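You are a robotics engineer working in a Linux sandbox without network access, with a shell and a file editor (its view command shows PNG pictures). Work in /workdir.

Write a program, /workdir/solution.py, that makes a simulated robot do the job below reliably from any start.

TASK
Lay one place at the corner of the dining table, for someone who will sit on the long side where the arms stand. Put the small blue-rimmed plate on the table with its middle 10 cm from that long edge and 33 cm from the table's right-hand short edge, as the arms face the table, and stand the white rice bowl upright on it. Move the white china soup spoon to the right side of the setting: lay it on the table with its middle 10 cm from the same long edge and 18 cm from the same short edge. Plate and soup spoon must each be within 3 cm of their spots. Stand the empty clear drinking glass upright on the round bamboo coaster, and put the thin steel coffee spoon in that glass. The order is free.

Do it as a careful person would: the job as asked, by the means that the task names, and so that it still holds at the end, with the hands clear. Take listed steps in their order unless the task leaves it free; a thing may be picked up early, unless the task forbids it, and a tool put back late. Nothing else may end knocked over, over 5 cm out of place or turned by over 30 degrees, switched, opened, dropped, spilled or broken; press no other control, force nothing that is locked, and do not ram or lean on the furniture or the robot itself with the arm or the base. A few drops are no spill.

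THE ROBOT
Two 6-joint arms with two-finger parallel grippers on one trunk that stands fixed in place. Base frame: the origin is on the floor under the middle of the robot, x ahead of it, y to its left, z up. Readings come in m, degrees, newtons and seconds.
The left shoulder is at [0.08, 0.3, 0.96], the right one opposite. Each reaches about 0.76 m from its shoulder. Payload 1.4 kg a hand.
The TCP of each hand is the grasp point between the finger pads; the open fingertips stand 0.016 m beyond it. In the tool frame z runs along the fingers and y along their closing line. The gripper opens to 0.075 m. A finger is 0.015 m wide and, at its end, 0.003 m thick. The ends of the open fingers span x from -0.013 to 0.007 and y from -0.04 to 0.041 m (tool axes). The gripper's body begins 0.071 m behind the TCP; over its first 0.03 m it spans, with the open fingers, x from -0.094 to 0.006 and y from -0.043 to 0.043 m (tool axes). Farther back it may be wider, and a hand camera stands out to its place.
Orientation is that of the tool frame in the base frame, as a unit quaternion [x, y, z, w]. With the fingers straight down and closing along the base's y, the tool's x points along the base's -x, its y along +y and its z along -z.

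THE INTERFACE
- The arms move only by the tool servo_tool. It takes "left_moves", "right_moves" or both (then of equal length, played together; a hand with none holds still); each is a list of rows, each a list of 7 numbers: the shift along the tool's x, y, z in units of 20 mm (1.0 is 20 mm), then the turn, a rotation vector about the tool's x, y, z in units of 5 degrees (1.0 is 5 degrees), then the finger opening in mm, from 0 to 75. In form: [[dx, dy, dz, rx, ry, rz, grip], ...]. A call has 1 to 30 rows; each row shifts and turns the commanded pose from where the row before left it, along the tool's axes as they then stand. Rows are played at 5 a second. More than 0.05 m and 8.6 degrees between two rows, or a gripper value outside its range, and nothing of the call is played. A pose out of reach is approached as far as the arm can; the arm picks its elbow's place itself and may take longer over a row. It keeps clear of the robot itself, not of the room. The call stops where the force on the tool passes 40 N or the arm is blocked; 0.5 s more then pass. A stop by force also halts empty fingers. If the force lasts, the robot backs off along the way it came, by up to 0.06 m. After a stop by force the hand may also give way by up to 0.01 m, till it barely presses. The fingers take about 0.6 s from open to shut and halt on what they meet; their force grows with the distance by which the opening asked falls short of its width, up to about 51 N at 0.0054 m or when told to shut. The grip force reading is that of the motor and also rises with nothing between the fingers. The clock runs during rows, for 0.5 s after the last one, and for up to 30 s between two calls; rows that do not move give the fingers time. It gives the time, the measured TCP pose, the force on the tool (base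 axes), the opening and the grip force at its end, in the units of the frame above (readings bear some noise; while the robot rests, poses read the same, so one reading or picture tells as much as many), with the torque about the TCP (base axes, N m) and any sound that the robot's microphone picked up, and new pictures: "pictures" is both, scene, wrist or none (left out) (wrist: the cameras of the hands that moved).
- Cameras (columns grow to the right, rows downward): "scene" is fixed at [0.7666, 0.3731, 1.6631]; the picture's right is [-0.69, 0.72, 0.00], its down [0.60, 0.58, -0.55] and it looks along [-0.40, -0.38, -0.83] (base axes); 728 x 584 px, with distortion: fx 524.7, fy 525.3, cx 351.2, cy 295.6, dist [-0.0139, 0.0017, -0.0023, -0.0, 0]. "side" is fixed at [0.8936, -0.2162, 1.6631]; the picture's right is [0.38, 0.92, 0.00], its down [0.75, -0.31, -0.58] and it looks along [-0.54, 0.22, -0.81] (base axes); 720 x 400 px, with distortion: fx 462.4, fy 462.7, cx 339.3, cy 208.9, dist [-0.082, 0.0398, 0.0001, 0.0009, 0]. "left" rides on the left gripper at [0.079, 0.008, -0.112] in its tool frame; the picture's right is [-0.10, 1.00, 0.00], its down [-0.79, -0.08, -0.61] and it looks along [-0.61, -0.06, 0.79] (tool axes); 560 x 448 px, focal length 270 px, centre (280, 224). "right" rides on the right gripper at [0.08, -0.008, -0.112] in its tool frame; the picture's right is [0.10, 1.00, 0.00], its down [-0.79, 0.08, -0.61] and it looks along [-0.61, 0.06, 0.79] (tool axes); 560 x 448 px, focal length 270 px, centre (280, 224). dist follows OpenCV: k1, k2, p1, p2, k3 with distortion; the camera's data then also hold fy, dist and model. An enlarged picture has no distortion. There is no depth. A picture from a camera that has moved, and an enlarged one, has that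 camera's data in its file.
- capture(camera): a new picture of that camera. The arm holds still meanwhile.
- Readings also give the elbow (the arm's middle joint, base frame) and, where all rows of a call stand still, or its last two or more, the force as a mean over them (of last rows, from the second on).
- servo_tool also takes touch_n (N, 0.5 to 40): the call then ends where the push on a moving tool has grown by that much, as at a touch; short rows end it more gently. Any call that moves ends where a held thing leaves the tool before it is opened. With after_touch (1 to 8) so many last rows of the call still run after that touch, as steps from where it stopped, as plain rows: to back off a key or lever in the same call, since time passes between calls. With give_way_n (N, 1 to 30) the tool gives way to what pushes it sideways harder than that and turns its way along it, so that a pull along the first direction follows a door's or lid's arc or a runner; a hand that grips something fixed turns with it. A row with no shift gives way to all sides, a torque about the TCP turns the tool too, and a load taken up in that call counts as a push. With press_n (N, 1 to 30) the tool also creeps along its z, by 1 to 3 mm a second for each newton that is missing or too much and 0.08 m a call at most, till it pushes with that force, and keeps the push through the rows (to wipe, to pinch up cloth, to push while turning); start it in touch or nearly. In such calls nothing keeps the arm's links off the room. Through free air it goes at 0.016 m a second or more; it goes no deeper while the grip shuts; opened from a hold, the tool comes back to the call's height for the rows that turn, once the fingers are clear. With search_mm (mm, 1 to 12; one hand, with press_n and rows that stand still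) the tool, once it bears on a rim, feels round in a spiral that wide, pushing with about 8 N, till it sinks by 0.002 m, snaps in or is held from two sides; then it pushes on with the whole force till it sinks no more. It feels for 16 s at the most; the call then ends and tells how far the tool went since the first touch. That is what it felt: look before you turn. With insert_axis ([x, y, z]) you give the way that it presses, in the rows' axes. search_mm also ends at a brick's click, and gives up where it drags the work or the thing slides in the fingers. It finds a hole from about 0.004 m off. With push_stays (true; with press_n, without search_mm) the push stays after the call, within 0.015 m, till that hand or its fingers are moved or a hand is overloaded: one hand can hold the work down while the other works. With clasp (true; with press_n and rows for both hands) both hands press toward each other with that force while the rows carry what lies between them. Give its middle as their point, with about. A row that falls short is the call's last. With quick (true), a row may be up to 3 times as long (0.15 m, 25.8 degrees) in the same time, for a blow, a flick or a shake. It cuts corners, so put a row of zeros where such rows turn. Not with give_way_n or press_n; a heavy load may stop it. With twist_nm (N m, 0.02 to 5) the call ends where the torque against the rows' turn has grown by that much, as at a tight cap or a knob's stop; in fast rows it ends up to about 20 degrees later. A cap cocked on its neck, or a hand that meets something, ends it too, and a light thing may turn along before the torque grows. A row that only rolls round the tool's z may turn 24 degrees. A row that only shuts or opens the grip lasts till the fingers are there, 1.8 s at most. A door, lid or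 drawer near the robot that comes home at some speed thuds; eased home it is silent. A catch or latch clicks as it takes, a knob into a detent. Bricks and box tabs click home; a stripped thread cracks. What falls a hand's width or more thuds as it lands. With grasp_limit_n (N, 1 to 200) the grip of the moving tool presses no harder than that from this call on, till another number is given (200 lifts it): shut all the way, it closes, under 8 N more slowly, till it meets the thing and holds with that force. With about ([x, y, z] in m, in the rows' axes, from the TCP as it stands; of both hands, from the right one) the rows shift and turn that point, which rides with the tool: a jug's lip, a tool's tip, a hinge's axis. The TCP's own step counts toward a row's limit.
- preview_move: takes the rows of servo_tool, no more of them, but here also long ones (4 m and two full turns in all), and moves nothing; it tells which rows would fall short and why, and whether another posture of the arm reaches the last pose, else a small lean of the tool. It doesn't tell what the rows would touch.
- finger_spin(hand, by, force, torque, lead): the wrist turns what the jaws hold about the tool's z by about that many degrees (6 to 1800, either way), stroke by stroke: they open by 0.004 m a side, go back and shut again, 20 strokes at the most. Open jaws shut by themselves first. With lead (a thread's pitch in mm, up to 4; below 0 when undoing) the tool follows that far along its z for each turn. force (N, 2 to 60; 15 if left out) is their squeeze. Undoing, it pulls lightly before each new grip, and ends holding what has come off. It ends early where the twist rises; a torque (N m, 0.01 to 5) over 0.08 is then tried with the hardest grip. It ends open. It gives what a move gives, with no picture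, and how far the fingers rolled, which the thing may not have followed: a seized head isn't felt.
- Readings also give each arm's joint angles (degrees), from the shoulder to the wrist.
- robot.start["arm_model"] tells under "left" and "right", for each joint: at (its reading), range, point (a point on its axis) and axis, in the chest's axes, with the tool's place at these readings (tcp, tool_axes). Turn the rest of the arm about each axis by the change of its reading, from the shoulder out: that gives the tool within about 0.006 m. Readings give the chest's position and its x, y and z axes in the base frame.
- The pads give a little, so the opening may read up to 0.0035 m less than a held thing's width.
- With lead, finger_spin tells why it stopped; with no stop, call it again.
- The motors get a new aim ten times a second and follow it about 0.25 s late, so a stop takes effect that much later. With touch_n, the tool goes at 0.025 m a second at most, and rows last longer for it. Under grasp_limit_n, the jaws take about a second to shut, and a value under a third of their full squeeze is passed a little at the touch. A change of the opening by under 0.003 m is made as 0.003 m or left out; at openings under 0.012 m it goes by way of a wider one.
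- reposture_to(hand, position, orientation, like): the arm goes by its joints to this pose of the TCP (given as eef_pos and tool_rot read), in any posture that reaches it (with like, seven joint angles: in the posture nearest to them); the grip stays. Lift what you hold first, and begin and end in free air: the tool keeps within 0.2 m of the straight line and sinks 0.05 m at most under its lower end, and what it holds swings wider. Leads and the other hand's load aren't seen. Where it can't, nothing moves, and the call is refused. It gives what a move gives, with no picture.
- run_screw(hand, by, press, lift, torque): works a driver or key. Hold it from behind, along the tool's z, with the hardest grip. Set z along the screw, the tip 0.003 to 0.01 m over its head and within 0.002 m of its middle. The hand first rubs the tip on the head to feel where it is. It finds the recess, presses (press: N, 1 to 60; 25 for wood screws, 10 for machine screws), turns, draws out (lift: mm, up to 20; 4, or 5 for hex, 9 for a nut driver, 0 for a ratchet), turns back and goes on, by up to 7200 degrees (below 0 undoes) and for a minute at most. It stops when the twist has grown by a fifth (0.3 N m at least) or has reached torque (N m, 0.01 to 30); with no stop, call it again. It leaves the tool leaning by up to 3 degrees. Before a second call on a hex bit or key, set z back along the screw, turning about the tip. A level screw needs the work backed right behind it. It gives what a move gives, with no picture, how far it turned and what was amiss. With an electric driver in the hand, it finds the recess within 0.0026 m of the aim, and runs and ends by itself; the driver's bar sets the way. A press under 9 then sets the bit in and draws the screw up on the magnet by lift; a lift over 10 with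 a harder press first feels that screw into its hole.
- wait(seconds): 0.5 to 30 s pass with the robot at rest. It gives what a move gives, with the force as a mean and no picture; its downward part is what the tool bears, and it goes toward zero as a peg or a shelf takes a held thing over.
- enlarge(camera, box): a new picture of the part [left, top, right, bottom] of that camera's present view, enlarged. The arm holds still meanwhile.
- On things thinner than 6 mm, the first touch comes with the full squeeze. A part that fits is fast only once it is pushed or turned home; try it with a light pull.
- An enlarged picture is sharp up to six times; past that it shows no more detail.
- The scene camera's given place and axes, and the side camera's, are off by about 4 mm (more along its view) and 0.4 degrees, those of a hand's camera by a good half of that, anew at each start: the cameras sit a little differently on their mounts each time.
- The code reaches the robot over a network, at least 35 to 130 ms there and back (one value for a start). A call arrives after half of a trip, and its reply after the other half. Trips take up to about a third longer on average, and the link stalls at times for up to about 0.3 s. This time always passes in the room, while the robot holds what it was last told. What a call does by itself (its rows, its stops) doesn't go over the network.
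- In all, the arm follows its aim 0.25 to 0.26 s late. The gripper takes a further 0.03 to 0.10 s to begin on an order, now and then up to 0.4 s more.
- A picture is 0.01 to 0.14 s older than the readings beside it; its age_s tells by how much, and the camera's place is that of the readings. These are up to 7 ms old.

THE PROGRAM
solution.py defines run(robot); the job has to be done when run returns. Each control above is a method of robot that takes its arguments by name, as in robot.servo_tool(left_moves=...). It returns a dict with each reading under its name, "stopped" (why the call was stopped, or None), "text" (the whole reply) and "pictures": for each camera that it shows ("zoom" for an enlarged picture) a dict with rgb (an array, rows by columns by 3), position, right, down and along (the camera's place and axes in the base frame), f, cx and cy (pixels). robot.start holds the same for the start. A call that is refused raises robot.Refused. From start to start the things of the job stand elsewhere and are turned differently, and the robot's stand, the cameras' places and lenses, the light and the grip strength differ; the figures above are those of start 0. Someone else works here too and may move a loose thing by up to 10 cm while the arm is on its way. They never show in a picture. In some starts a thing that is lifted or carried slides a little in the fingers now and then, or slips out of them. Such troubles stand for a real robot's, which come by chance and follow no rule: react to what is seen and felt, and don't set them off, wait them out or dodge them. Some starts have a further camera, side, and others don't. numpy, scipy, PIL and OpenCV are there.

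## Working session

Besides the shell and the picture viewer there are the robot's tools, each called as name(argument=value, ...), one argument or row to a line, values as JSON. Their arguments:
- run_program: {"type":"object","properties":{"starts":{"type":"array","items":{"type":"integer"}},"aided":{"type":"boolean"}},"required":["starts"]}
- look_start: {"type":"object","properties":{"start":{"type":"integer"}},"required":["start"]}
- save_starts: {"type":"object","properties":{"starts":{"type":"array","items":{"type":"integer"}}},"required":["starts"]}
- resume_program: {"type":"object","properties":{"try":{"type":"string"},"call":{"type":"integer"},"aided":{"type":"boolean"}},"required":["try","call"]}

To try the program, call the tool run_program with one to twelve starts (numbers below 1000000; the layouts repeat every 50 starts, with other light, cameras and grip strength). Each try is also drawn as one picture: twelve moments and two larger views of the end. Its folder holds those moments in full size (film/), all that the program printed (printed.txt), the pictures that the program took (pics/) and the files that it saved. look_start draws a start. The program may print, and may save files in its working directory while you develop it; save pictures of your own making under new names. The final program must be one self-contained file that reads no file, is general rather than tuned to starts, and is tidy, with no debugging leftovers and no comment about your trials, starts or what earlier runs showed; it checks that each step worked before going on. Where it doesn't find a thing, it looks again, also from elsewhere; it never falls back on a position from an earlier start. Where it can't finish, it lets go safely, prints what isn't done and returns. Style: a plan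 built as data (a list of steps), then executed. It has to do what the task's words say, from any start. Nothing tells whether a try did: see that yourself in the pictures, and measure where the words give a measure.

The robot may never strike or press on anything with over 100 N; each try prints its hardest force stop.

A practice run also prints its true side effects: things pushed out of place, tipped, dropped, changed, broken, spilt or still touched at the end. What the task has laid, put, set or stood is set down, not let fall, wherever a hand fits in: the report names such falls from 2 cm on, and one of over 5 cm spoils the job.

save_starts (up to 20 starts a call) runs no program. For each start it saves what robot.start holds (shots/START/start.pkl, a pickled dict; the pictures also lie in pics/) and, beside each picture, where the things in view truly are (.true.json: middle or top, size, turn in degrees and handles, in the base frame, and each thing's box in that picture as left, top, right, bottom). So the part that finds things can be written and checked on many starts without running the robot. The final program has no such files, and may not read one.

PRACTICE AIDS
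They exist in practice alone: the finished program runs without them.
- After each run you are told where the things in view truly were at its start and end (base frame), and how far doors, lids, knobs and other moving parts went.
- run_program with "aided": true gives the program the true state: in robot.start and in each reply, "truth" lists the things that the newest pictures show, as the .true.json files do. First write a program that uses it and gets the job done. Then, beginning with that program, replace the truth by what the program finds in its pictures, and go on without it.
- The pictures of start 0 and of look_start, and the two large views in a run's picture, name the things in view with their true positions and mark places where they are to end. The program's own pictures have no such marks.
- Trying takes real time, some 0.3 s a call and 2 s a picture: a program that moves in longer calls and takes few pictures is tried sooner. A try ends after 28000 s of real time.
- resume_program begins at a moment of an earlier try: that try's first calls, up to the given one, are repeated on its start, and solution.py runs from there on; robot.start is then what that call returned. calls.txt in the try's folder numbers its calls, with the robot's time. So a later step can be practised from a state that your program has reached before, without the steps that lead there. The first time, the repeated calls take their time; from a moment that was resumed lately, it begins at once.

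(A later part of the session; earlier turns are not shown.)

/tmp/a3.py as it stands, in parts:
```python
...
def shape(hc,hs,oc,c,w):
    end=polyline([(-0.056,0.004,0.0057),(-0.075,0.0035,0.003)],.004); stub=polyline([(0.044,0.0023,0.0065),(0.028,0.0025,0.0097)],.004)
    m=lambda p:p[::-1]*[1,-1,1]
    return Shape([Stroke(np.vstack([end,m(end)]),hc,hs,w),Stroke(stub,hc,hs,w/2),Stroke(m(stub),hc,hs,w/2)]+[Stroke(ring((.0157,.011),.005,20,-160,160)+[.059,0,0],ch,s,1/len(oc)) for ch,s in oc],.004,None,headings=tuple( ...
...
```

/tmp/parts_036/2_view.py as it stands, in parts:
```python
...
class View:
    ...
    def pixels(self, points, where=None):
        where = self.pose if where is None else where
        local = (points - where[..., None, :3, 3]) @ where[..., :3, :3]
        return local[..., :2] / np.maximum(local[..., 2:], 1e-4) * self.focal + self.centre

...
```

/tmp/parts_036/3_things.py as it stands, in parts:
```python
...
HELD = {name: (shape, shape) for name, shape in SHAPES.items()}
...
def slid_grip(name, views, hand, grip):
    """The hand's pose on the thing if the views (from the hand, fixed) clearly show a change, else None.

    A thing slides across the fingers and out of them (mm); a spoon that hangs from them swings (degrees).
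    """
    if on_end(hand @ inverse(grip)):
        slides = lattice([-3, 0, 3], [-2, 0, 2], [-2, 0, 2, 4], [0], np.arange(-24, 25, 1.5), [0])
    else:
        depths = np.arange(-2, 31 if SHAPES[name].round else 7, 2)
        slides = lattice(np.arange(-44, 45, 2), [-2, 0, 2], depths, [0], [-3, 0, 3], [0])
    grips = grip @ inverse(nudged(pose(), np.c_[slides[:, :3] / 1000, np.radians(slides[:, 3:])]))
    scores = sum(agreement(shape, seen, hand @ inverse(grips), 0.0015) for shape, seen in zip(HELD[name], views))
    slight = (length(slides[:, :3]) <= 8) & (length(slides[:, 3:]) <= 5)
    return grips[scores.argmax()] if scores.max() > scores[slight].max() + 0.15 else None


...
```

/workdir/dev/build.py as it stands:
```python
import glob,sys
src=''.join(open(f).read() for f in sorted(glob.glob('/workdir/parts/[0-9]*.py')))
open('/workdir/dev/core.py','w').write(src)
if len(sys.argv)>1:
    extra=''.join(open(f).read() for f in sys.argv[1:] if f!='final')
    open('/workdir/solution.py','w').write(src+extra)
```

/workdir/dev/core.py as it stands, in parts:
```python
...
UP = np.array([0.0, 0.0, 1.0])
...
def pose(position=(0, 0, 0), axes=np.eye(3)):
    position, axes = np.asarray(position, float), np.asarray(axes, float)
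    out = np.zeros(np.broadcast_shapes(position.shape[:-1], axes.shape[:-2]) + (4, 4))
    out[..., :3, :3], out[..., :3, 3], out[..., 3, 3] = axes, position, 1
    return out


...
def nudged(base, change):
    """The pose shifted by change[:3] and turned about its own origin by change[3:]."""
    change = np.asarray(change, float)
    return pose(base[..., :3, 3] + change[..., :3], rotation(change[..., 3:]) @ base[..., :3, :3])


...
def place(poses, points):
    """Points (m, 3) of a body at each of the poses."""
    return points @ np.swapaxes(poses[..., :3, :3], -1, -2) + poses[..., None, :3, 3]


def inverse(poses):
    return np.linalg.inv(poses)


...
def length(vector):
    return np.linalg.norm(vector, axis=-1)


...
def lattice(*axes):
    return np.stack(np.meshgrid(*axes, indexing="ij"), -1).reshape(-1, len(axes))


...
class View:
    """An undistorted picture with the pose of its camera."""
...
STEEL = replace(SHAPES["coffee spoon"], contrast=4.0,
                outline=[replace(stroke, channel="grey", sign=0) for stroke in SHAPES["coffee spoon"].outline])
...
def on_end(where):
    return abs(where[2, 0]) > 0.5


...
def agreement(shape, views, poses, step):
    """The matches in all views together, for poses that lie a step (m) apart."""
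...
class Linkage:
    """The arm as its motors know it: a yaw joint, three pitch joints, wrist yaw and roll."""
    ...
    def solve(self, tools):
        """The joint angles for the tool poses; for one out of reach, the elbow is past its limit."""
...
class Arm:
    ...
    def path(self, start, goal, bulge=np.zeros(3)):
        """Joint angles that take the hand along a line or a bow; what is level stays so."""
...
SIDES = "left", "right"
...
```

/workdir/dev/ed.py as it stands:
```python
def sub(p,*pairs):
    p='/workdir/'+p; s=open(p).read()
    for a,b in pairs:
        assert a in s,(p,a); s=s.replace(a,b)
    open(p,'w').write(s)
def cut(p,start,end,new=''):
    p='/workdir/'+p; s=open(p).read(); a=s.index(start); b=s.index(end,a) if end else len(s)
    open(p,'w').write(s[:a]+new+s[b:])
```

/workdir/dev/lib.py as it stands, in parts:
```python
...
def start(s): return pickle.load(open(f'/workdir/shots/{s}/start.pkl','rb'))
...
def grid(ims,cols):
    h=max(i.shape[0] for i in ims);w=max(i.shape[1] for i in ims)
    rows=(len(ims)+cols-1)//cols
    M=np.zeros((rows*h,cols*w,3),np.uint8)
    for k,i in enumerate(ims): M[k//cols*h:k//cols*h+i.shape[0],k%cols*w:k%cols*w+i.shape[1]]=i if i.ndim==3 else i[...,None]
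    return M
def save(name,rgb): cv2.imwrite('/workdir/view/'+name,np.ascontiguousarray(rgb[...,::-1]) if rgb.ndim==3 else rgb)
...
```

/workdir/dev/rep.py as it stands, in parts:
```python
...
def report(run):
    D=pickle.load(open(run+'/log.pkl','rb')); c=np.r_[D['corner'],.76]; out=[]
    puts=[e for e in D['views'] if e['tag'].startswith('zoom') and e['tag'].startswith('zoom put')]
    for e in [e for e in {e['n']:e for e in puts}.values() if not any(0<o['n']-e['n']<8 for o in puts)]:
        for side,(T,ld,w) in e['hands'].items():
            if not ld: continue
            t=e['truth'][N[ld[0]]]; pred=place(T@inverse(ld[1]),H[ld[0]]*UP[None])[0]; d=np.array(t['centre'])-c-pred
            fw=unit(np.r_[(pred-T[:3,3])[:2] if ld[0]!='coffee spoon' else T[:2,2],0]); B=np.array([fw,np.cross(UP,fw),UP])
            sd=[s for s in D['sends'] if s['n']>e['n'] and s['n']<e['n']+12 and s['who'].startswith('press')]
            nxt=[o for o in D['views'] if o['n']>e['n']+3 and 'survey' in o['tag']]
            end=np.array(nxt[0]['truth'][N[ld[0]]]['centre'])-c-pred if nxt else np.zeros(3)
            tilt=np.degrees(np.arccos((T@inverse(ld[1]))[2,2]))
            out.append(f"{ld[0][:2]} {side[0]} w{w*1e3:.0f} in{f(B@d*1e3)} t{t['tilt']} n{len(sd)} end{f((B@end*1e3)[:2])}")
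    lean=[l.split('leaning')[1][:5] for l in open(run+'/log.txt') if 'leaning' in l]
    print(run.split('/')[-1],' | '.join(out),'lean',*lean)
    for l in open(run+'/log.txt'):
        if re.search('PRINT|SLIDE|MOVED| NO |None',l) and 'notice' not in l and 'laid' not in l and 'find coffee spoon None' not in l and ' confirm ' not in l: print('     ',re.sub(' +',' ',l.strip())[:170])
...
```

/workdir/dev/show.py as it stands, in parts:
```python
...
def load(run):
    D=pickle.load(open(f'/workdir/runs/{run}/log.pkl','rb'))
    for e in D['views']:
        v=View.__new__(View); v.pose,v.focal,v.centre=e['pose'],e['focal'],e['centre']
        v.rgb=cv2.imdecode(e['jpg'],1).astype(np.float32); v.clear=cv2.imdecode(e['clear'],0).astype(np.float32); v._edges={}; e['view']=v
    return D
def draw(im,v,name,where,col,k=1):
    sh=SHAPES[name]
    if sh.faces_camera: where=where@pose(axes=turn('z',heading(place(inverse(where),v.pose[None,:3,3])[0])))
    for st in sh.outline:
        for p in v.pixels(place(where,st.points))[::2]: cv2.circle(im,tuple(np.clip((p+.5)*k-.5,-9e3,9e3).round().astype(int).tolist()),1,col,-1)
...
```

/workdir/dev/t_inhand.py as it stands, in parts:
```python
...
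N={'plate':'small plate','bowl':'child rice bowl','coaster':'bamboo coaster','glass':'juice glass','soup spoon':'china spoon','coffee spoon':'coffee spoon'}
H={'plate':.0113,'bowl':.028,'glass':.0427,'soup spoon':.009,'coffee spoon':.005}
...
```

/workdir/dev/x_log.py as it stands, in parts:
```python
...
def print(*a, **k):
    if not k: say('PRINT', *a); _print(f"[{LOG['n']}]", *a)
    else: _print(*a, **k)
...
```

```bash
cd /workdir && python dev/build.py >/dev/null; cat > /tmp/t7.py <<'E'
import sys; sys.path.insert(0,'/workdir/dev')
import pickle,numpy as np,glob,os
from core import *
np.set_printoptions(precision=1,suppress=True,linewidth=200)
for f in sorted(glob.glob('/workdir/runs/03[456]*/log.pkl')):
    run=f.split('/')[-2]; st=run.split('start')[1]
    if not os.path.exists(f'/workdir/shots/{st}/start.pkl'): continue
    S=pickle.load(open(f'/workdir/shots/{st}/start.pkl','rb')); D=pickle.load(open(f,'rb'))
    tt=pose([*-D['corner'],-.76]); chest=tt@pose(S['chest position'],np.transpose(S['chest axes']))
    out=[]
    for side in SIDES:
        L=Linkage(S['arm_model'][side],chest); d=[]
        for v in D['views']:
            if not v['hands']: continue
            ss=[s for s in D['sends'] if s['side']==side and s['n']<=v['n']]
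            if ss and v['tag'].startswith('look') and v['n']-ss[-1]['n']<=1: d.append(np.degrees(L.solve(v['hands'][side][0])-ss[-1]['q']))
        out.append(np.median(d,0) if d else None)
    print(run,*out)
E
python /tmp/t7.py
```

```text
034_start2021 [ 1.  -1.2  1.7 -2.   2.3  3. ] [-0.1 -0.5  1.  -1.1  0.1  2.1]
034_start3000 [ 0.5 -1.2  1.5 -1.8  0.7  2.4] [-0.4  0.7 -0.4  0.5 -0.4  0.6]
034_start3002 [ 0.4 -2.   2.9 -3.6 -0.   1.1] [ 1.6  1.7 -1.9  2.   3.9 -2. ]
034_start3003 [-0.9  0.1  0.6 -0.2 -2.1  0.1] [ 0.7 -0.8  1.4 -1.4  2.1  2.2]
034_start3004 [ 0.9 -1.3  2.  -2.1  1.9  1.6] [ 0.7  1.6 -1.6  2.   2.3 -0.5]
034_start3005 [ 0.5 -0.9  1.2 -1.6  0.6 -1.7] [ 0.3 -1.6  2.6 -2.6  0.6  0.1]
034_start3006 [ 0.3 -2.   2.6 -3.5 -0.2 -0.2] [ 0.1 -2.7  3.5 -3.6 -0.6 -0.1]
034_start3008 [ 0.6  1.6 -1.1  1.3  1.9  0.8] [-1.2  1.3 -1.1  1.7 -1.8 -0.6]
034_start3009 [ 0.2 -2.3  2.6 -3.2 -0.1 -0.9] [ 0.5 -1.7  3.  -3.1  0.7 -0.2]
034_start3010 [ 0.9 -1.9  2.7 -2.8  1.4 -2.1] [-0.5  1.3 -1.6  1.7 -0.2 -2.3]
034_start4036 [-1.2  2.7 -2.1  3.5 -0.3 -0.7] [-0.1 -0.2  0.6 -0.4 -0.3 -1.8]
035_start21 [ 1.1 -2.1  2.  -2.2  2.4  3.1] [-0.1 -0.7  1.3 -1.1  0.2  2.2]
035_start3007 [ 0.1 -2.7  2.9 -3.3 -0.4  1. ] [-0.1 -1.2  1.9 -1.6 -0.6  0.2]
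035_start3011 [-0.9  4.6 -4.4  5.  -0.3 -1.5] [-0.3 -0.3  0.9 -0.9 -1.1 -2.6]
035_start3012 [-1.   1.2 -0.6  0.7 -3.2 -3.3] [-0.2 -0.8  1.3 -0.8 -0.2  1.2]
035_start3013 [-0.3  2.  -1.2  1.7 -0.9 -2.3] [ 0.9 -0.9  1.4 -1.9  1.8 -1.9]
035_start3014 [ 0.3 -0.2  0.8 -0.7  0.8  2.1] [ 0.3 -3.5  5.5 -6.1 -0.1  4.4]
035_start3015 [ 0.4 -2.4  3.2 -3.5  0.1 -0.5] [-0.   0.4 -0.3  0.3  0.8  1.6]
035_start3016 [ 2.1 -2.4  2.8 -3.8  2.6 -2.1] [-0.7  1.2 -1.3  1.7 -0.8 -2.3]
035_start3017 [-1.4 -1.6  2.2 -2.  -3.4  3.2] [-0.7  2.8 -3.5  4.   0.  -1.6]
035_start3018 [ 1.3 -1.4  2.2 -2.9  2.   0.7] [-0.3  0.3 -0.1  0.4 -0.1  0.8]
035_start3019 [-1.6 -2.   3.1 -3.4 -4.5  1.9] [ 0.2 -0.4  0.8 -0.9  0.5 -2.9]
035_start4026 [ 0.2 -0.7  1.4 -1.9 -0.3  0.7] [ 0.5  3.  -3.6  4.2  3.2 -1.2]
036_start3020 [-0.3  0.2  0.1  0.2 -0.2  2.1] [-0.8  3.7 -2.9  3.7 -0.  -0.5]
036_start3022 [ 1.  -1.1  1.3 -1.4  2.4  2.5] [-1.1  1.2 -1.1  1.2 -2.5 -4. ]
036_start3023 [ 0.7  0.7  0.2 -0.2  1.5  0.7] [-0.9  2.3 -2.   3.1 -0.8 -2.5]
036_start3024 [ 0.3  1.8 -1.5  1.8  1.   0.1] [-0.3 -1.5  1.8 -1.3 -0.9  1.2]
036_start3025 [ 0.9 -2.5  3.3 -4.1  1.1  0.3] [-0.7  2.6 -2.5  3.1 -0.2 -2.6]
036_start3027 [ 0.6 -0.9  1.2 -1.2  1.   0.7] [ 1.   0.5 -0.5  0.5  2.5 -1.5]
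036_start3028 [ 1.1  0.4  0.1 -0.1  2.4  2.3] [-1.6  2.  -2.1  2.9 -2.1 -1.2]
036_start3029 [ 0.   3.5 -3.3  4.5  1.7 -6.2] [ 0.9  1.4 -1.4  1.4  2.8 -1.8]
036_start3030 [ 0.2  2.6 -1.7  1.7  0.1 -2.6] [ 0.3  2.  -2.4  2.7  2.8 -1.5]
036_start3031 [ 0.2 -0.2  1.  -0.9 -0.2 -2.4] [ 1.  -3.8  6.4 -6.6  1.3  0.1]
036_start3032 [-0.7 -1.5  1.7 -1.7 -1.5  2.5] [0.1 0.2 0.1 0.2 0.5 0.1]
036_start3033 [ 0.  -3.9  4.2 -5.  -1.   5.2] [-0.4 -1.2  1.7 -1.5 -1.2 -0.8]
```

```bash
cd /workdir && cat dev/show.py | head -40; python dev/show.py 036_start3029 "95 105 106 107" 3 600 2>&1 | tail -3
```

```text
import sys,pickle; sys.path.insert(0,'/workdir/dev')
import lib
from core import *
def load(run):
    D=pickle.load(open(f'/workdir/runs/{run}/log.pkl','rb'))
    for e in D['views']:
        v=View.__new__(View); v.pose,v.focal,v.centre=e['pose'],e['focal'],e['centre']
        v.rgb=cv2.imdecode(e['jpg'],1).astype(np.float32); v.clear=cv2.imdecode(e['clear'],0).astype(np.float32); v._edges={}; e['view']=v
    return D
def draw(im,v,name,where,col,k=1):
    sh=SHAPES[name]
    if sh.faces_camera: where=where@pose(axes=turn('z',heading(place(inverse(where),v.pose[None,:3,3])[0])))
    for st in sh.outline:
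        for p in v.pixels(place(where,st.points))[::2]: cv2.circle(im,tuple(np.clip((p+.5)*k-.5,-9e3,9e3).round().astype(int).tolist()),1,col,-1)
def overlay(e,w=560):
    v=e['view']; k=w/v.rgb.shape[1]; im=cv2.resize(v.rgb,None,fx=k,fy=k,interpolation=cv2.INTER_AREA).astype(np.uint8)
    for n,where in e['things'].items(): draw(im,v,n,where,(0,255,0),k)
    for h,(T,ld,w) in e['hands'].items():
        if ld: draw(im,v,ld[0],T@inverse(ld[1]),(255,0,0),k)
    cv2.putText(im,f"{e['n']} {e['tag'][:14]}",(5,18),0,.55,(255,255,0),2)
    return im
if __name__=='__main__':
    D=load(sys.argv[1]); f=sys.argv[2].split(',')
    E=[e for e in D['views'] if any((x.isdigit() and int(x)==e['n']) or (not x.isdigit() and e['tag'].startswith(x)) for x in f)]
    lib.save('g.png',lib.grid([overlay(e,int(sys.argv[4]) if len(sys.argv)>4 else 560) for e in E],int(sys.argv[3]) if len(sys.argv)>3 else 3))
  File "/workdir/dev/lib.py", line 26, in grid
    h=max(i.shape[0] for i in ims);w=max(i.shape[1] for i in ims)
ValueError: max() iterable argument is empty
```

```bash
cd /workdir && cat > solution.py <<'E'
def run(robot):
    s = robot.start
    print(s["text"][:900])
    robot.capture(camera="scene")
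    robot.capture(camera="side")
    r = robot.wait(seconds=1)
    print(r["left_joint angles"], r["left_ft_force"], r["left_ft_torque"])
E
```

```text
(no output)
```

resume_program(
  try="036_start3029",
  call=103,
  aided=true,
)

```text
start 3029: the program ran to its end; ended at 144 s after 3 calls; force stops 0; side effects: none; picture: runs/037_start3029/film.png
truly, at the start (base frame, m): small plate middle [0.585, 0.286, 0.771], turned 91.0 degrees; dining table top [0.495, 0.67, 0.76], turned 0.0 degrees; child rice bowl middle [0.578, -0.165, 0.788], turned 5.0 degrees; china spoon middle [0.383, 0.245, 0.769], turned 90.0 degrees; juice glass middle [0.399, -0.197, 0.803], turned 104.0 degrees; bamboo coaster middle [0.6, 0.03, 0.763], turned 0.0 degrees; coffee spoon middle [0.417, -0.052, 0.765], turned 86.0 degrees; mangosteen middle [0.71, -0.24, 0.782], turned 0.0 degrees; filled dough ball middle [0.715, 0.22, 0.78], turned 0.0 degrees; guava middle [0.71, -0.13, 0.793], turned 0.0 degrees; stone mortar middle [0.75, 0.38, 0.796], turned 0.0 degrees; tea cup middle [0.685, 0.08, 0.783], turned 0.0 degrees; tea cup middle [0.685, 0.01, 0.783], turned 80.0 degrees; tea cup middle [0.753, 0.08, 0.783], turned 40.0 degrees
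truly, at the end (base frame, m): small plate middle [0.585, 0.286, 0.771], turned 91.0 degrees; dining table top [0.495, 0.67, 0.76], turned 0.0 degrees; child rice bowl middle [0.578, -0.165, 0.788], turned 5.0 degrees; china spoon middle [0.383, 0.245, 0.769], turned 90.0 degrees; juice glass middle [0.593, 0.031, 0.809], turned 134.0 degrees; bamboo coaster middle [0.6, 0.03, 0.763], turned 0.0 degrees; coffee spoon middle [0.452, -0.039, 0.765], turned 40.0 degrees; tea cup middle [0.685, 0.01, 0.783], turned 80.0 degrees; guava middle [0.71, -0.13, 0.793], turned 0.0 degrees; tea cup middle [0.685, 0.08, 0.783], turned 0.0 degrees; mangosteen middle [0.71, -0.24, 0.782], turned 0.0 degrees; tea cup middle [0.753, 0.01, 0.783], turned 120.0 degrees; tea cup middle [0.753, 0.08, 0.783], turned 40.0 degrees; scale needle middle [0.841, -0.15, 0.872], turned to 0.2 degrees (shut 0.0, open 360.0); filled dough ball middle [0.715, 0.22, 0.78], turned 0.0 degrees
truly, parts that move: scale pan slides from -2 (shut) to 22 (open) mm: 0 at the start, 0 to 0 on the way, 0 at the end; scale needle turns from 0 (shut) to 360 (open) degrees: 0.2 at the start, 0.2 to 0.2 on the way, 0.2 at the end
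t: 141.9
left_eef_pos: [0.4509, -0.08, 0.8854]
left_tool_rot: [0.908, 0.383, -0.1, 0.134]
left_ft_force: [-10.3, 8.8, -3.9]
left_ft_torque: [-0.69, -0.74, 0.01]
left_gripper_width: 0.0258
left_gripper_force: 0.1
left_joint angles: [43.6, 63.7, 0.0, 28.4, 78.1, 73.4, -89.2]
left_elbow: [0.2461, 0.1232, 1.0772]
right_eef_pos: [0.3134, -0.4052, 1.0218]
right_tool_rot: [0.203, 0.962, -0.013, 0.18]
right_ft_force: [-0.9, 0.6, -0.6]
right_ft_torque: [0.0, 0.02, -0.03]
right_gripper_width: 0.075
right_gripper_force: 0.1
right_joint angles: [-24.4, -8.3, 0.0, 102.7, 64.9, 87.0, 0.0]
right_elbow: [0.0441, -0.2931, 1.2209]
left joints allow a turn about the tool's z of: [20.0, 0.0]
chest position: [0.0001, 0.0002, 0.9599]
chest axes: [[1.0, 0.0, 0.0], [0.0, 1.0, 0.0], [0.0, 0.0, 1.0]]
[43.6, 63.7, 0.0, 28.2, 78.0, 73.4, -89.2] [-9.8, 6.6, -4.8] [-0.66, -0.68, 0.03]
```

```bash
cd /workdir && ls runs/037_start3029 runs/037_start3029/pics | head -30; python - <<'E'
import cv2,glob,numpy as np
f=sorted(glob.glob('/workdir/runs/037_start3029/pics/*.png'))
ims=[cv2.imread(x) for x in f if 'scene' in x][-1:]+[cv2.imread(x) for x in f if 'side' in x][-1:]
h=600; cv2.imwrite('/workdir/view/g.png',np.hstack([cv2.resize(i,None,fx=h/i.shape[0],fy=h/i.shape[0]) for i in ims]))
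E
```

```text
runs/037_start3029:
calls.txt
film
film.png
pics
printed.txt
solution.py

runs/037_start3029/pics:
128_scene.json
128_scene.png
129_side.json
129_side.png
```

View /workdir/view/g.png

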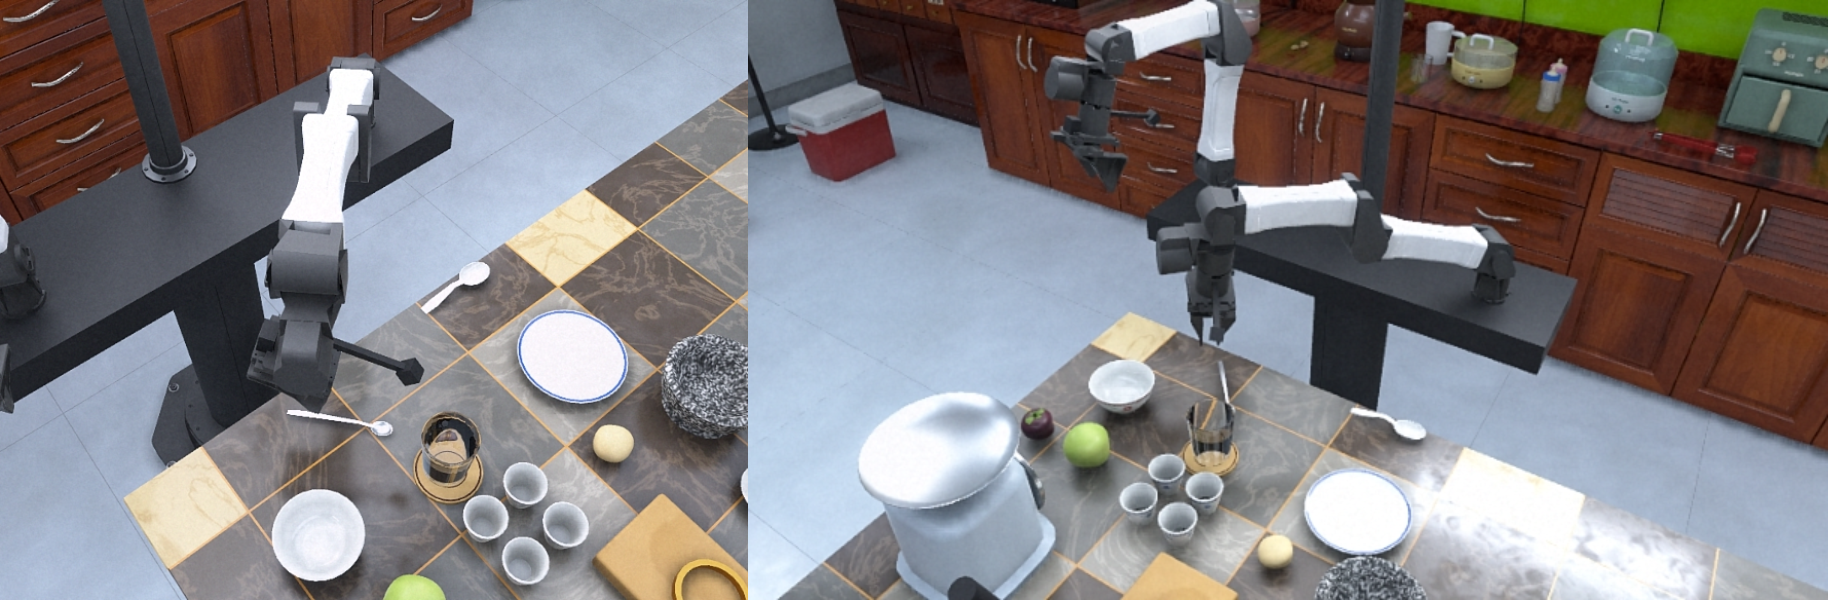

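```bash
cd /workdir && cat > /tmp/t8.py <<'E'
import sys,glob,pickle; sys.path.insert(0,'/workdir/dev')
from t_inhand import *
import core
rows=[]
for pat in sys.argv[1:]:
  for run in sorted(glob.glob(f'/workdir/runs/{pat}*/log.pkl')):
    run=run.split('/')[-2]
    D=pickle.load(open(f'/workdir/runs/{run}/log.pkl','rb')); c=np.r_[D['corner'],.76]; V=D['views']
    def view(e):
        v=View.__new__(View); v.pose,v.focal,v.centre=e['pose'],e['focal'],e['centre']
        v.rgb=cv2.imdecode(e['jpg'],1).astype(np.float32); v.clear=cv2.imdecode(e['clear'],0).astype(np.float32); v._edges={}; return v
    for i,e in enumerate(V):
        if not e['tag'].startswith('look follow'): continue
        zs=[z for z in V[max(0,i-2):i] if z['tag'].startswith('zoom put')]
        for side,(T,ld,w) in e['hands'].items():
            if not ld or ld[0]!='coffee spoon' or not zs or w<.001: continue
            grip=ld[1]
            if not on_end(T@inverse(grip)): continue
            tr=e['truth'][N[ld[0]]]
            true=np.array(tr['centre'])-c
            slides = lattice([-3, 0, 3], [-2, 0, 2], [-2, 0, 2, 4], [0], np.arange(-24, 25, 1.5), [0])
            grips = grip @ inverse(nudged(pose(), np.c_[slides[:, :3] / 1000, np.radians(slides[:, 3:])]))
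            per=np.array([agreement(STEEL,[view(x)],T@inverse(grips),.0015) for x in [e]+zs])
            errs=length(place(T@inverse(grips),H[ld[0]]*UP[None])[:,0]-true)*1e3
            rows.append(dict(run=run,n=e['n'],fresh=e['n']-tr['n'],per=per,errs=errs,slides=slides,up=(T@inverse(grip))[2,0]))
pickle.dump(rows,open('/tmp/onend.pkl','wb')); print(len(rows))
E
time python /tmp/t8.py 019 020 021 025 027 028 034 035 036; cat > /tmp/t9.py <<'E'
import pickle,numpy as np
np.set_printoptions(precision=2,suppress=True,linewidth=200)
R=pickle.load(open('/tmp/onend.pkl','rb')); L=lambda v:np.linalg.norm(v,axis=-1)
for r in R:
    s=r['per'].sum(0); sl=r['slides']; slight=(L(sl[:,:3])<=8)&(L(sl[:,3:])<=5); z=(L(sl)==0).argmax(); b=s.argmax(); k=np.where(slight,s,-9).argmax()
    if s[b]>s[k]+.06 or r['errs'][z]>6: print(r['run'],r['n'],r['fresh'],f"up {r['up']:.2f} err {r['errs'][z]:.0f}->{r['errs'][b]:.0f} gain {s[b]-s[k]:.2f}",sl[b][[0,1,2,4]],r['per'][:,k],r['per'][:,b])
E
python /tmp/t9.py
```

```text
101
021_start4009 148 0 up -0.89 err 3->14 gain 0.32 [ 3.  0.  0. 21.] [ 0.13 -0.01  0.02] [0.11 0.29 0.06]
025_start1002 86 0 up -0.90 err 1->15 gain 0.11 [ -3.    2.    0.  -19.5] [ 0.21 -0.04  0.23] [0.18 0.06 0.27]
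028_start2015 74 0 up -0.63 err 5->3 gain 0.36 [ 0.   0.   2.  -7.5] [0.24 0.13 0.31] [0.24 0.38 0.42]
034_start3000 72 0 up -0.76 err 2->5 gain 0.09 [ 3.  -2.   4.   7.5] [0.16 0.33 0.12] [0.2  0.23 0.27]
035_start3013 90 0 up -0.78 err 3->12 gain 0.11 [ 3.   0.  -2.  16.5] [0.16 0.08] [0.13 0.22]
036_start3029 77 0 up -0.91 err 1->10 gain 0.17 [ 3.   0.   4.  22.5] [0.14 0.08 0.32] [0.18 0.07 0.47]
036_start3029 82 0 up -0.94 err 10->5 gain 0.47 [ -3.  -2.   2. -18.] [0.16 0.09 0.06] [0.18 0.38 0.22]
036_start3029 128 0 up -0.79 err 2->11 gain 0.19 [ 3.  0.  4. 24.] [0.25 0.12 0.22] [0.23 0.15 0.39]
036_start3029 133 0 up -0.98 err 13->3 gain 0.40 [ -3.    0.   -2.  -22.5] [0.24 0.12 0.14] [0.3  0.53 0.07]
real	0m12.996s
user	0m9.607s
sys	0m2.239s
```

```bash
cd /workdir && grep -H -E "(TRUESLIDE|SLIDE) coffee" runs/0{19,20,21,22,23,24,25,26,27,28,29,34,35,36}*/log.txt 2>/dev/null | sed 's#runs/##; s#/log.txt##; s/   */ /g' | cut -c1-190 | head -70
```

```text
019_start20:[ 67 91.0] TRUESLIDE coffee spoon _sent<go<follow_slide [-25.3 0.5 3. ] w 6.1 true@67 [ 81. 277. 22.] yaw 23.0 tilt 14 foot -1
019_start20:[ 67 91.0] SLIDE coffee spoon [ 0.4 -0.5 -0.3] -> [-25.3 0.5 3. ] best 1.64
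019_start20:[ 72 96.3] TRUESLIDE coffee spoon _sent<go<follow_slide [ 2.8 -0.1 -5. ] w 6.1 true@72 [103. 352. 72.] yaw 41.0 tilt 15 foot 56
019_start20:[ 72 96.3] SLIDE coffee spoon [-24.5 0.2 3.5] -> [ 2.8 -0.1 -5. ] best 1.59
019_start20:[ 92 118.0] TRUESLIDE coffee spoon _sent<grip<let_go [ 3.5 -3.3 16.6] w 25.9 true@92 [247. 348. 75.] yaw 145.0 tilt 73 foot 6
019_start27:[147 190.6] TRUESLIDE coffee spoon _sent<grip<let_go [ 6.6 3.7 13.5] w 26.0 true@147 [247. 371. 75.] yaw -151.0 tilt 68 foot 7
019_start29:[ 82 97.3] TRUESLIDE coffee spoon _sent<go<follow_slide [1.6 2. 8.3] w 5.9 true@82 [197. 387. 171.] yaw 121.0 tilt 79 foot 95
019_start29:[ 82 97.3] SLIDE coffee spoon [-0.8 0.1 -0.9] -> [1.6 2. 8.3] best 0.40
019_start29:[ 87 102.1] TRUESLIDE coffee spoon _sent<go<follow_slide [-0.4 -0.4 0. ] w 5.9 true@87 [241. 361. 199.] yaw 173.0 tilt 78 foot 124
019_start29:[ 87 102.1] SLIDE coffee spoon [2.2 2.7 9.4] -> [-0.4 -0.4 0. ] best 1.29
019_start29:[ 97 112.4] TRUESLIDE coffee spoon _sent<grip<let_go [10.4 -0.9 11.6] w 25.7 true@97 [252. 358. 74.] yaw 171.0 tilt 54 foot 10
019_start30:[ 90 101.6] TRUESLIDE coffee spoon _sent<grip<let_go [12.7 4.4 14.1] w 25.7 true@90 [257. 359. 75.] yaw 171.0 tilt 68 foot 7
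019_start32:[ 86 99.9] TRUESLIDE coffee spoon _sent<grip<let_go [13.1 -0.4 9.9] w 25.8 true@86 [247. 368. 74.] yaw -145.0 tilt 54 foot 9
019_start33:[ 73 87.1] TRUESLIDE coffee spoon _sent<go<follow_slide [-13.5 -0.2 -1.1] w 6.1 true@73 [ 87. 269. 55.] yaw -52.0 tilt 13 foot 47
019_start33:[ 73 87.1] SLIDE coffee spoon [-1.3 -0.3 -0.9] -> [-13.5 -0.2 -1.1] best 0.73
019_start33:[ 90 101.2] SLIDE coffee spoon [-12.9 -1.4 -1.4] -> [-17.6 0.6 1.6] best 0.53
019_start33:[103 115.2] TRUESLIDE coffee spoon _sent<grip<let_go [-14.5 2.3 20.7] w 25.9 true@103 [251. 371. 75.] yaw -149.0 tilt 74 foot 6
019_start34:[ 97 112.1] TRUESLIDE coffee spoon _sent<grip<let_go [-5.7 -6.6 15.8] w 25.8 true@97 [258. 348. 75.] yaw 150.0 tilt 69 foot 6
019_start7:[ 89 101.8] TRUESLIDE coffee spoon _sent<grip<let_go [10.1 -1.8 11. ] w 25.8 true@89 [252. 370. 74.] yaw -151.0 tilt 54 foot 10
025_start1002:[ 89 103.7] TRUESLIDE coffee spoon carry<put<put_aside [118.1 82.6 116.2] w 30.8 true@89 [196. 408. 3.] yaw -111.0 tilt 177 foot -6
025_start1004:[100 118.1] TRUESLIDE coffee spoon carry<put<run [69.1 36.9 95.9] w 30.9 true@100 [149. 383. 15.] yaw -142.0 tilt 12 foot -3
025_start1004:[181 242.5] TRUESLIDE coffee spoon carry<put<run [ 0.6 -18.9 39.5] w 30.9 true@181 [105. 312. 3.] yaw -66.0 tilt 177 foot -6
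025_start1006:[ 75 100.0] TRUESLIDE coffee spoon go<follow_slide<follow_slide [-37.3 0.9 -5.5] w 6.0 true@75 [109. 401. 84.] yaw -146.0 tilt 19 foot 70
025_start1006:[ 75 100.0] SLIDE coffee spoon [ 0.5 0.8 -1.8] -> [-37.3 0.9 -5.5] best 0.44
025_start1006:[ 76 101.8] TRUESLIDE coffee spoon carry<put<run [-48.5 16.7 84.1] w 31.2 true@76 [128. 375. 3.] yaw -148.0 tilt 177 foot -6
025_start1006:[154 213.6] TRUESLIDE coffee spoon carry<put<run [-14.6 6.2 40.8] w 30.4 true@154 [ 83. 349. 3.] yaw -121.0 tilt 177 foot -6
025_start1008:[ 92 116.3] TRUESLIDE coffee spoon carry<put<run [ 36.9 -18. 69.1] w 31.0 true@92 [ 87. 292. 5.] yaw -156.0 tilt 0 foot 0
025_start1008:[130 165.1] TRUESLIDE coffee spoon carry<put<run [ 39.5 -57.4 49.6] w 30.7 true@130 [114. 338. 5.] yaw -133.0 tilt 0 foot 0
025_start1010:[ 76 95.3] TRUESLIDE coffee spoon carry<put<run [ 4. 0. 25.2] w 30.8 true@76 [ 82. 226. 5.] yaw 25.0 tilt 0 foot 0
025_start1010:[109 146.2] TRUESLIDE coffee spoon carry<put<run [-32.6 19. 53.6] w 31.2 true@109 [ 92. 259. 3.] yaw 33.0 tilt 177 foot -6
025_start1012:[ 75 97.3] TRUESLIDE coffee spoon carry<put<run [32.4 32.4 69.5] w 31.0 true@75 [ 81. 368. 11.] yaw -146.0 tilt 5 foot -1
025_start1012:[104 144.9] TRUESLIDE coffee spoon go<take<take [ 0.5 -0.4 -8.1] w 4.7 true@104 [ 81. 367. 36.] yaw -147.0 tilt 5 foot 24
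025_start1012:[112 150.9] TRUESLIDE coffee spoon carry<put<run [-7.8 -2.3 34.4] w 31.0 true@112 [ 96. 350. 10.] yaw 173.0 tilt 11 foot -2
028_start2013:[101 146.1] TRUESLIDE coffee spoon put<run<run [31.4 20.2 91.9] w 31.0 true@101 [139. 357. 3.] yaw -89.0 tilt 177 foot -6
028_start2013:[166 252.4] TRUESLIDE coffee spoon put<run<run [-7.2 -4.6 81. ] w 30.4 true@166 [166. 311. 3.] yaw -54.0 tilt 177 foot -6
028_start2015:[ 75 94.0] TRUESLIDE coffee spoon go<follow_slide<follow_slide [ 2.3 1. -2.3] w 5.8 true@75 [123. 407. 106.] yaw -160.0 tilt 40 foot 54
028_start2015:[ 75 94.0] SLIDE coffee spoon [ 1.7 -0.1 5. ] -> [ 2.3 1. -2.3] best 0.80
028_start2015:[ 76 96.0] TRUESLIDE coffee spoon put<run<run [65.3 30. 96. ] w 30.7 true@76 [142. 408. 5.] yaw -160.0 tilt 0 foot 0
028_start2015:[148 228.2] TRUESLIDE coffee spoon put<run<run [13.8 -2.3 22.8] w 30.7 true@148 [129. 397. 5.] yaw -150.0 tilt 0 foot 0
028_start2017:[ 74 99.9] TRUESLIDE coffee spoon put<run<run [113.4 -29.3 114.7] w 30.7 true@74 [280. 282. 3.] yaw 159.0 tilt 177 foot -6
028_start2019:[ 62 89.5] TRUESLIDE coffee spoon put<run<run [ 28.2 -13.4 56. ] w 30.8 true@62 [ 64. 304. 5.] yaw 177.0 tilt 0 foot 0
028_start2019:[102 144.7] TRUESLIDE coffee spoon put<run<run [123.1 -25.9 126.3] w 30.8 true@102 [255. 444. 5.] yaw -153.0 tilt 0 foot 0
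028_start2023:[ 85 103.9] TRUESLIDE coffee spoon put<run<run [-24.6 -90.7 163.6] w 30.7 true@85 [255. 568. 19.] yaw -127.0 tilt 170 foot 3
036_start3029:[ 78 108.8] TRUESLIDE coffee spoon go<follow_slide<follow_slide [-3.2 0.4 10.1] w 5.8 true@78 [193. 387. 172.] yaw 79.0 tilt 89 foot 96
036_start3029:[ 78 108.8] SLIDE coffee spoon [-1. -0.4 -1. ] -> [-3.2 0.4 10.1] best 0.54
036_start3029:[ 83 115.8] TRUESLIDE coffee spoon go<follow_slide<follow_slide [ 0.5 1. -5. ] w 5.8 true@83 [209. 407. 177.] yaw 145.0 tilt 75 foot 102
036_start3029:[ 83 115.8] SLIDE coffee spoon [-3.5 -1.3 9.2] -> [ 0.5 1. -5. ] best 0.64
036_start3029:[129 180.3] TRUESLIDE coffee spoon go<follow_slide<follow_slide [-5.6 0.8 10.3] w 6.1 true@129 [178. 399. 154.] yaw 76.0 tilt 81 foot 80
036_start3029:[129 180.3] SLIDE coffee spoon [-0.2 0.1 -1.9] -> [-5.6 0.8 10.3] best 0.55
036_start3029:[134 187.7] TRUESLIDE coffee spoon go<follow_slide<follow_slide [ 1.1 -0.2 -3.8] w 6.1 true@134 [235. 368. 192.] yaw 160.0 tilt 78 foot 118
036_start3029:[134 187.7] SLIDE coffee spoon [-5.4 1.5 11.4] -> [ 1.1 -0.2 -3.8] best 0.72
```

```bash
cd /workdir && cat > /tmp/t10.py <<'E'
import sys; sys.path.insert(0,'/workdir/dev')
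from show import *
ims=[]
for run,n,sl in [('036_start3029',77,[3,0,4,22.5]),('036_start3029',128,[3,0,4,24]),('021_start4009',148,[3,0,0,21])]:
    D=load(run); V=D['views']; i=[k for k,e in enumerate(V) if e['n']==n and e['tag'].startswith('look')][0]
    T,ld,w=[h for h in V[i]['hands'].values() if h[1]][0]
    g=ld[1]@inverse(nudged(pose(),[sl[0]/1e3,sl[1]/1e3,sl[2]/1e3,0,np.radians(sl[3]),0]))
    for e in V[i-2:i]:
        v=e['view']; k=4; im=cv2.resize(v.rgb,None,fx=k,fy=k,interpolation=cv2.INTER_CUBIC).clip(0,255).astype(np.uint8)
        draw(im,v,'coffee spoon',T@inverse(ld[1]),(0,255,0),k); draw(im,v,'coffee spoon',T@inverse(g),(255,0,0),k)
        p=(v.pixels((T@inverse(ld[1]))[None,:3,3])[0]*k).astype(int); im=np.pad(im,((300,300),(300,300),(0,0)))
        ims.append(im[p[1]+50:p[1]+550,p[0]+50:p[0]+550])
lib.save('g.png',lib.grid(ims[::2]+ims[1::2],3))
E
python /tmp/t10.py
```

```text
(no output)
```

View /workdir/view/g.png

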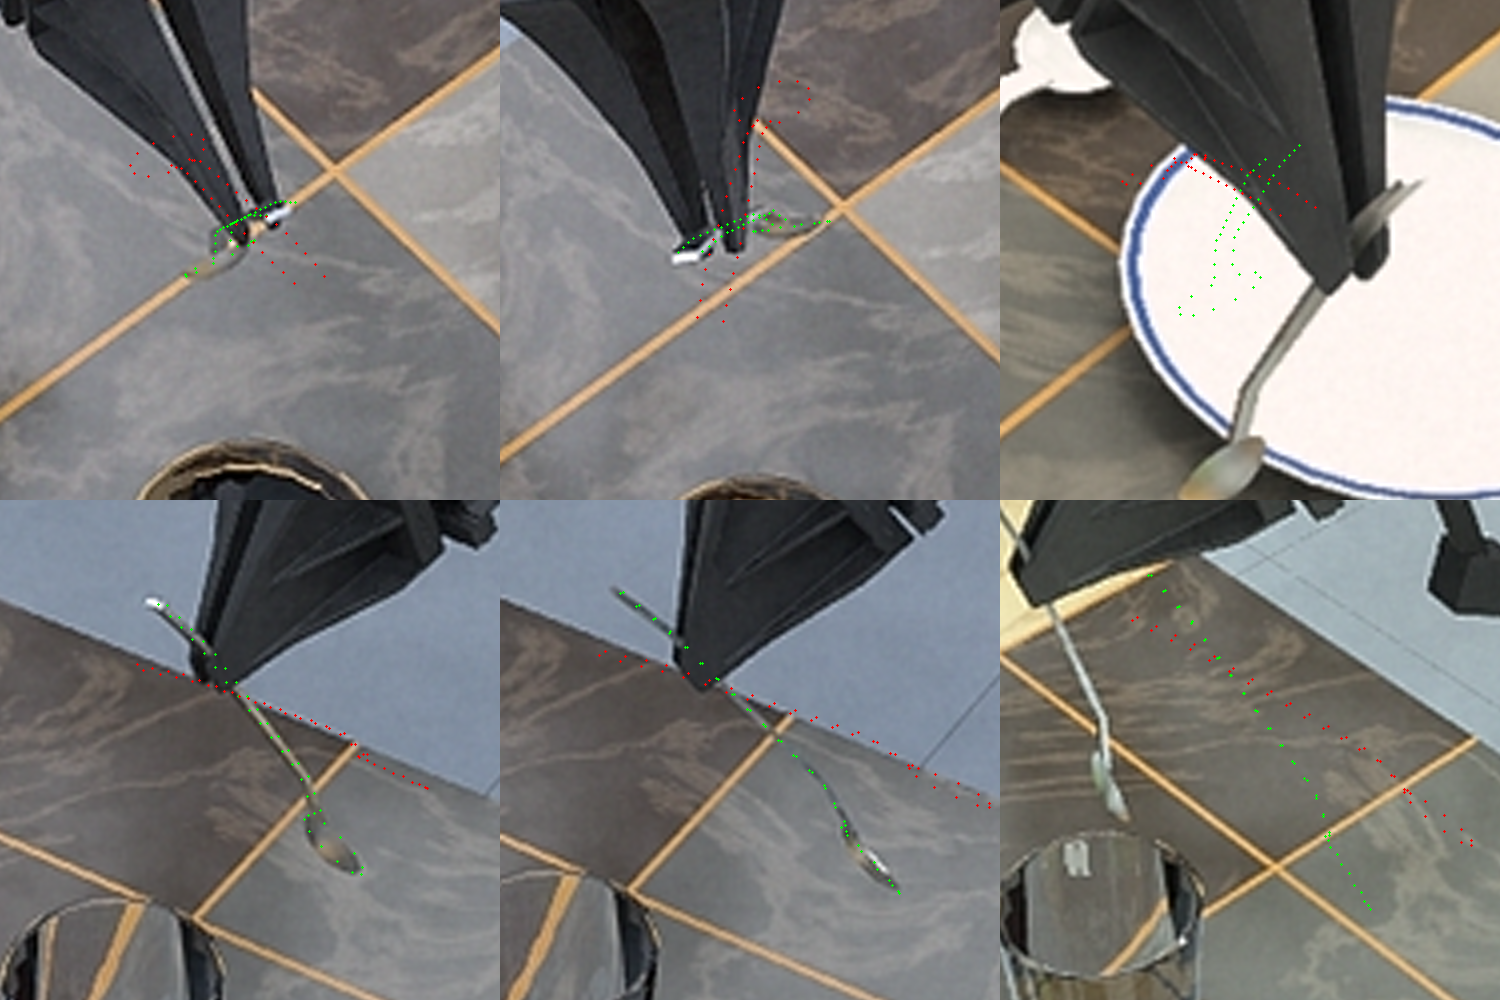

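```bash
cd /workdir && grep -H -E "\] SLIDE " runs/0{34,35,36}*/log.txt | sed 's#runs/##; s#/log.txt##; s/   */ /g' | cut -c1-150; cp -r parts /tmp/parts_036b; python - <<'E'
import sys; sys.path.insert(0,'dev')
from ed import *
sub('parts/3_things.py',
('''    A thing slides across the fingers and out of them (mm); a spoon that hangs from them swings (degrees).
    """
    if on_end(hand @ inverse(grip)):
''','''    A thing slides across the fingers and out of them (mm); a spoon that hangs from them swings (degrees),
    and hardly upward.
    """
    before = hand @ inverse(grip)
    if on_end(before):
'''),
('''    scores = sum(agreement(shape, seen, hand @ inverse(grips), 0.0015) for shape, seen in zip(HELD[name], views))
''','''    poses = hand @ inverse(grips)
    scores = sum(agreement(shape, seen, poses, 0.0015) for shape, seen in zip(HELD[name], views))
    if on_end(before):
        scores -= 25 * np.maximum((poses - before)[:, 2, 3], 0)
'''))
E
python dev/build.py; sed -i "s/rows.append(dict(run=run,/rise=np.maximum((T@inverse(grips)-T@inverse(grip))[:,2,3],0); rows.append(dict(rise=rise,run=run,/" /tmp/t8.py; python /tmp/t8.py 025 027 028 034 035 036; sed -i "s/s=r\['per'\].sum(0);/s=r['per'].sum(0)-25*r['rise'];/; s/s\[k\]+.06/s[k]+.03/" /tmp/t9.py; python /tmp/t9.py
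```

```text
034_start3004:[149 197.1] SLIDE plate [-5. 1.4 -1.3] -> [-1.9 1. 0. ] best 1.15
035_start3012:[139 204.2] SLIDE plate [-9.1 0. 10.8] -> [-1.3 1.8 -0.3] best 0.53
036_start3029:[ 78 108.8] SLIDE coffee spoon [-1. -0.4 -1. ] -> [-3.2 0.4 10.1] best 0.54
036_start3029:[ 83 115.8] SLIDE coffee spoon [-3.5 -1.3 9.2] -> [ 0.5 1. -5. ] best 0.64
036_start3029:[129 180.3] SLIDE coffee spoon [-0.2 0.1 -1.9] -> [-5.6 0.8 10.3] best 0.55
036_start3029:[134 187.7] SLIDE coffee spoon [-5.4 1.5 11.4] -> [ 1.1 -0.2 -3.8] best 0.72
100
025_start1002 86 0 up -0.90 err 1->15 gain 0.10 [  3.    2.    4.  -16.5] [ 0.21 -0.04  0.23] [0.24 0.01 0.25]
028_start2015 74 0 up -0.63 err 5->3 gain 0.36 [ 0.   0.   2.  -7.5] [0.24 0.13 0.31] [0.24 0.38 0.42]
028_start2019 184 0 up -0.63 err 2->8 gain 0.03 [ 3.  0.  2. -6.] [0.24 0.21 0.29] [0.19 0.57 0.01]
034_start3000 72 0 up -0.76 err 2->5 gain 0.09 [ 3.  -2.   4.   7.5] [0.16 0.33 0.12] [0.2  0.23 0.27]
035_start3013 90 0 up -0.78 err 3->11 gain 0.06 [ 3.  0.  0. 18.] [0.16 0.08] [0.12 0.22]
036_start3029 77 0 up -0.91 err 1->10 gain 0.17 [ 3.   0.   4.  22.5] [0.14 0.08 0.32] [0.18 0.07 0.47]
036_start3029 82 0 up -0.94 err 10->7 gain 0.40 [  3.  -2.   0. -18.] [ 0.24 -0.05  0.12] [0.17 0.43 0.14]
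036_start3029 128 0 up -0.79 err 2->11 gain 0.15 [ 3.  0.  4. 24.] [0.25 0.12 0.22] [0.23 0.15 0.39]
036_start3029 133 0 up -0.98 err 13->8 gain 0.23 [  3.    0.    2.  -19.5] [0.24 0.12 0.14] [0.3  0.29 0.23]
```

```bash
cd /workdir && python - <<'E'
import sys; sys.path.insert(0,'dev')
from ed import *
sub('parts/3_things.py',('scores -= 25 * np.maximum((poses - before)[:, 2, 3], 0)','scores -= np.maximum((poses - before)[:, 2, 0], 0)'))
E
python dev/build.py; sed -i "s/\[:,2,3\],0); rows/[:,2,0],0); rows/" /tmp/t8.py; python /tmp/t8.py 025 027 028 034 035 036; sed -i "s/-25\*r/-r/" /tmp/t9.py; python /tmp/t9.py
```

```text
100
025_start1002 86 0 up -0.90 err 1->15 gain 0.11 [ -3.    2.    0.  -19.5] [ 0.21 -0.04  0.23] [0.18 0.06 0.27]
028_start2015 74 0 up -0.63 err 5->3 gain 0.36 [ 0.   0.   2.  -7.5] [0.24 0.13 0.31] [0.24 0.38 0.42]
028_start2019 184 0 up -0.63 err 2->8 gain 0.03 [ 3.  0.  2. -6.] [0.24 0.21 0.29] [0.19 0.57 0.01]
036_start3029 82 0 up -0.94 err 10->5 gain 0.47 [ -3.  -2.   2. -18.] [ 0.24 -0.05  0.12] [0.18 0.38 0.22]
036_start3029 133 0 up -0.98 err 13->3 gain 0.40 [ -3.    0.   -2.  -22.5] [0.24 0.12 0.14] [0.3  0.53 0.07]
```

```bash
cd /workdir && python dev/build.py dev/x_log.py
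```

```text
(no output)
```

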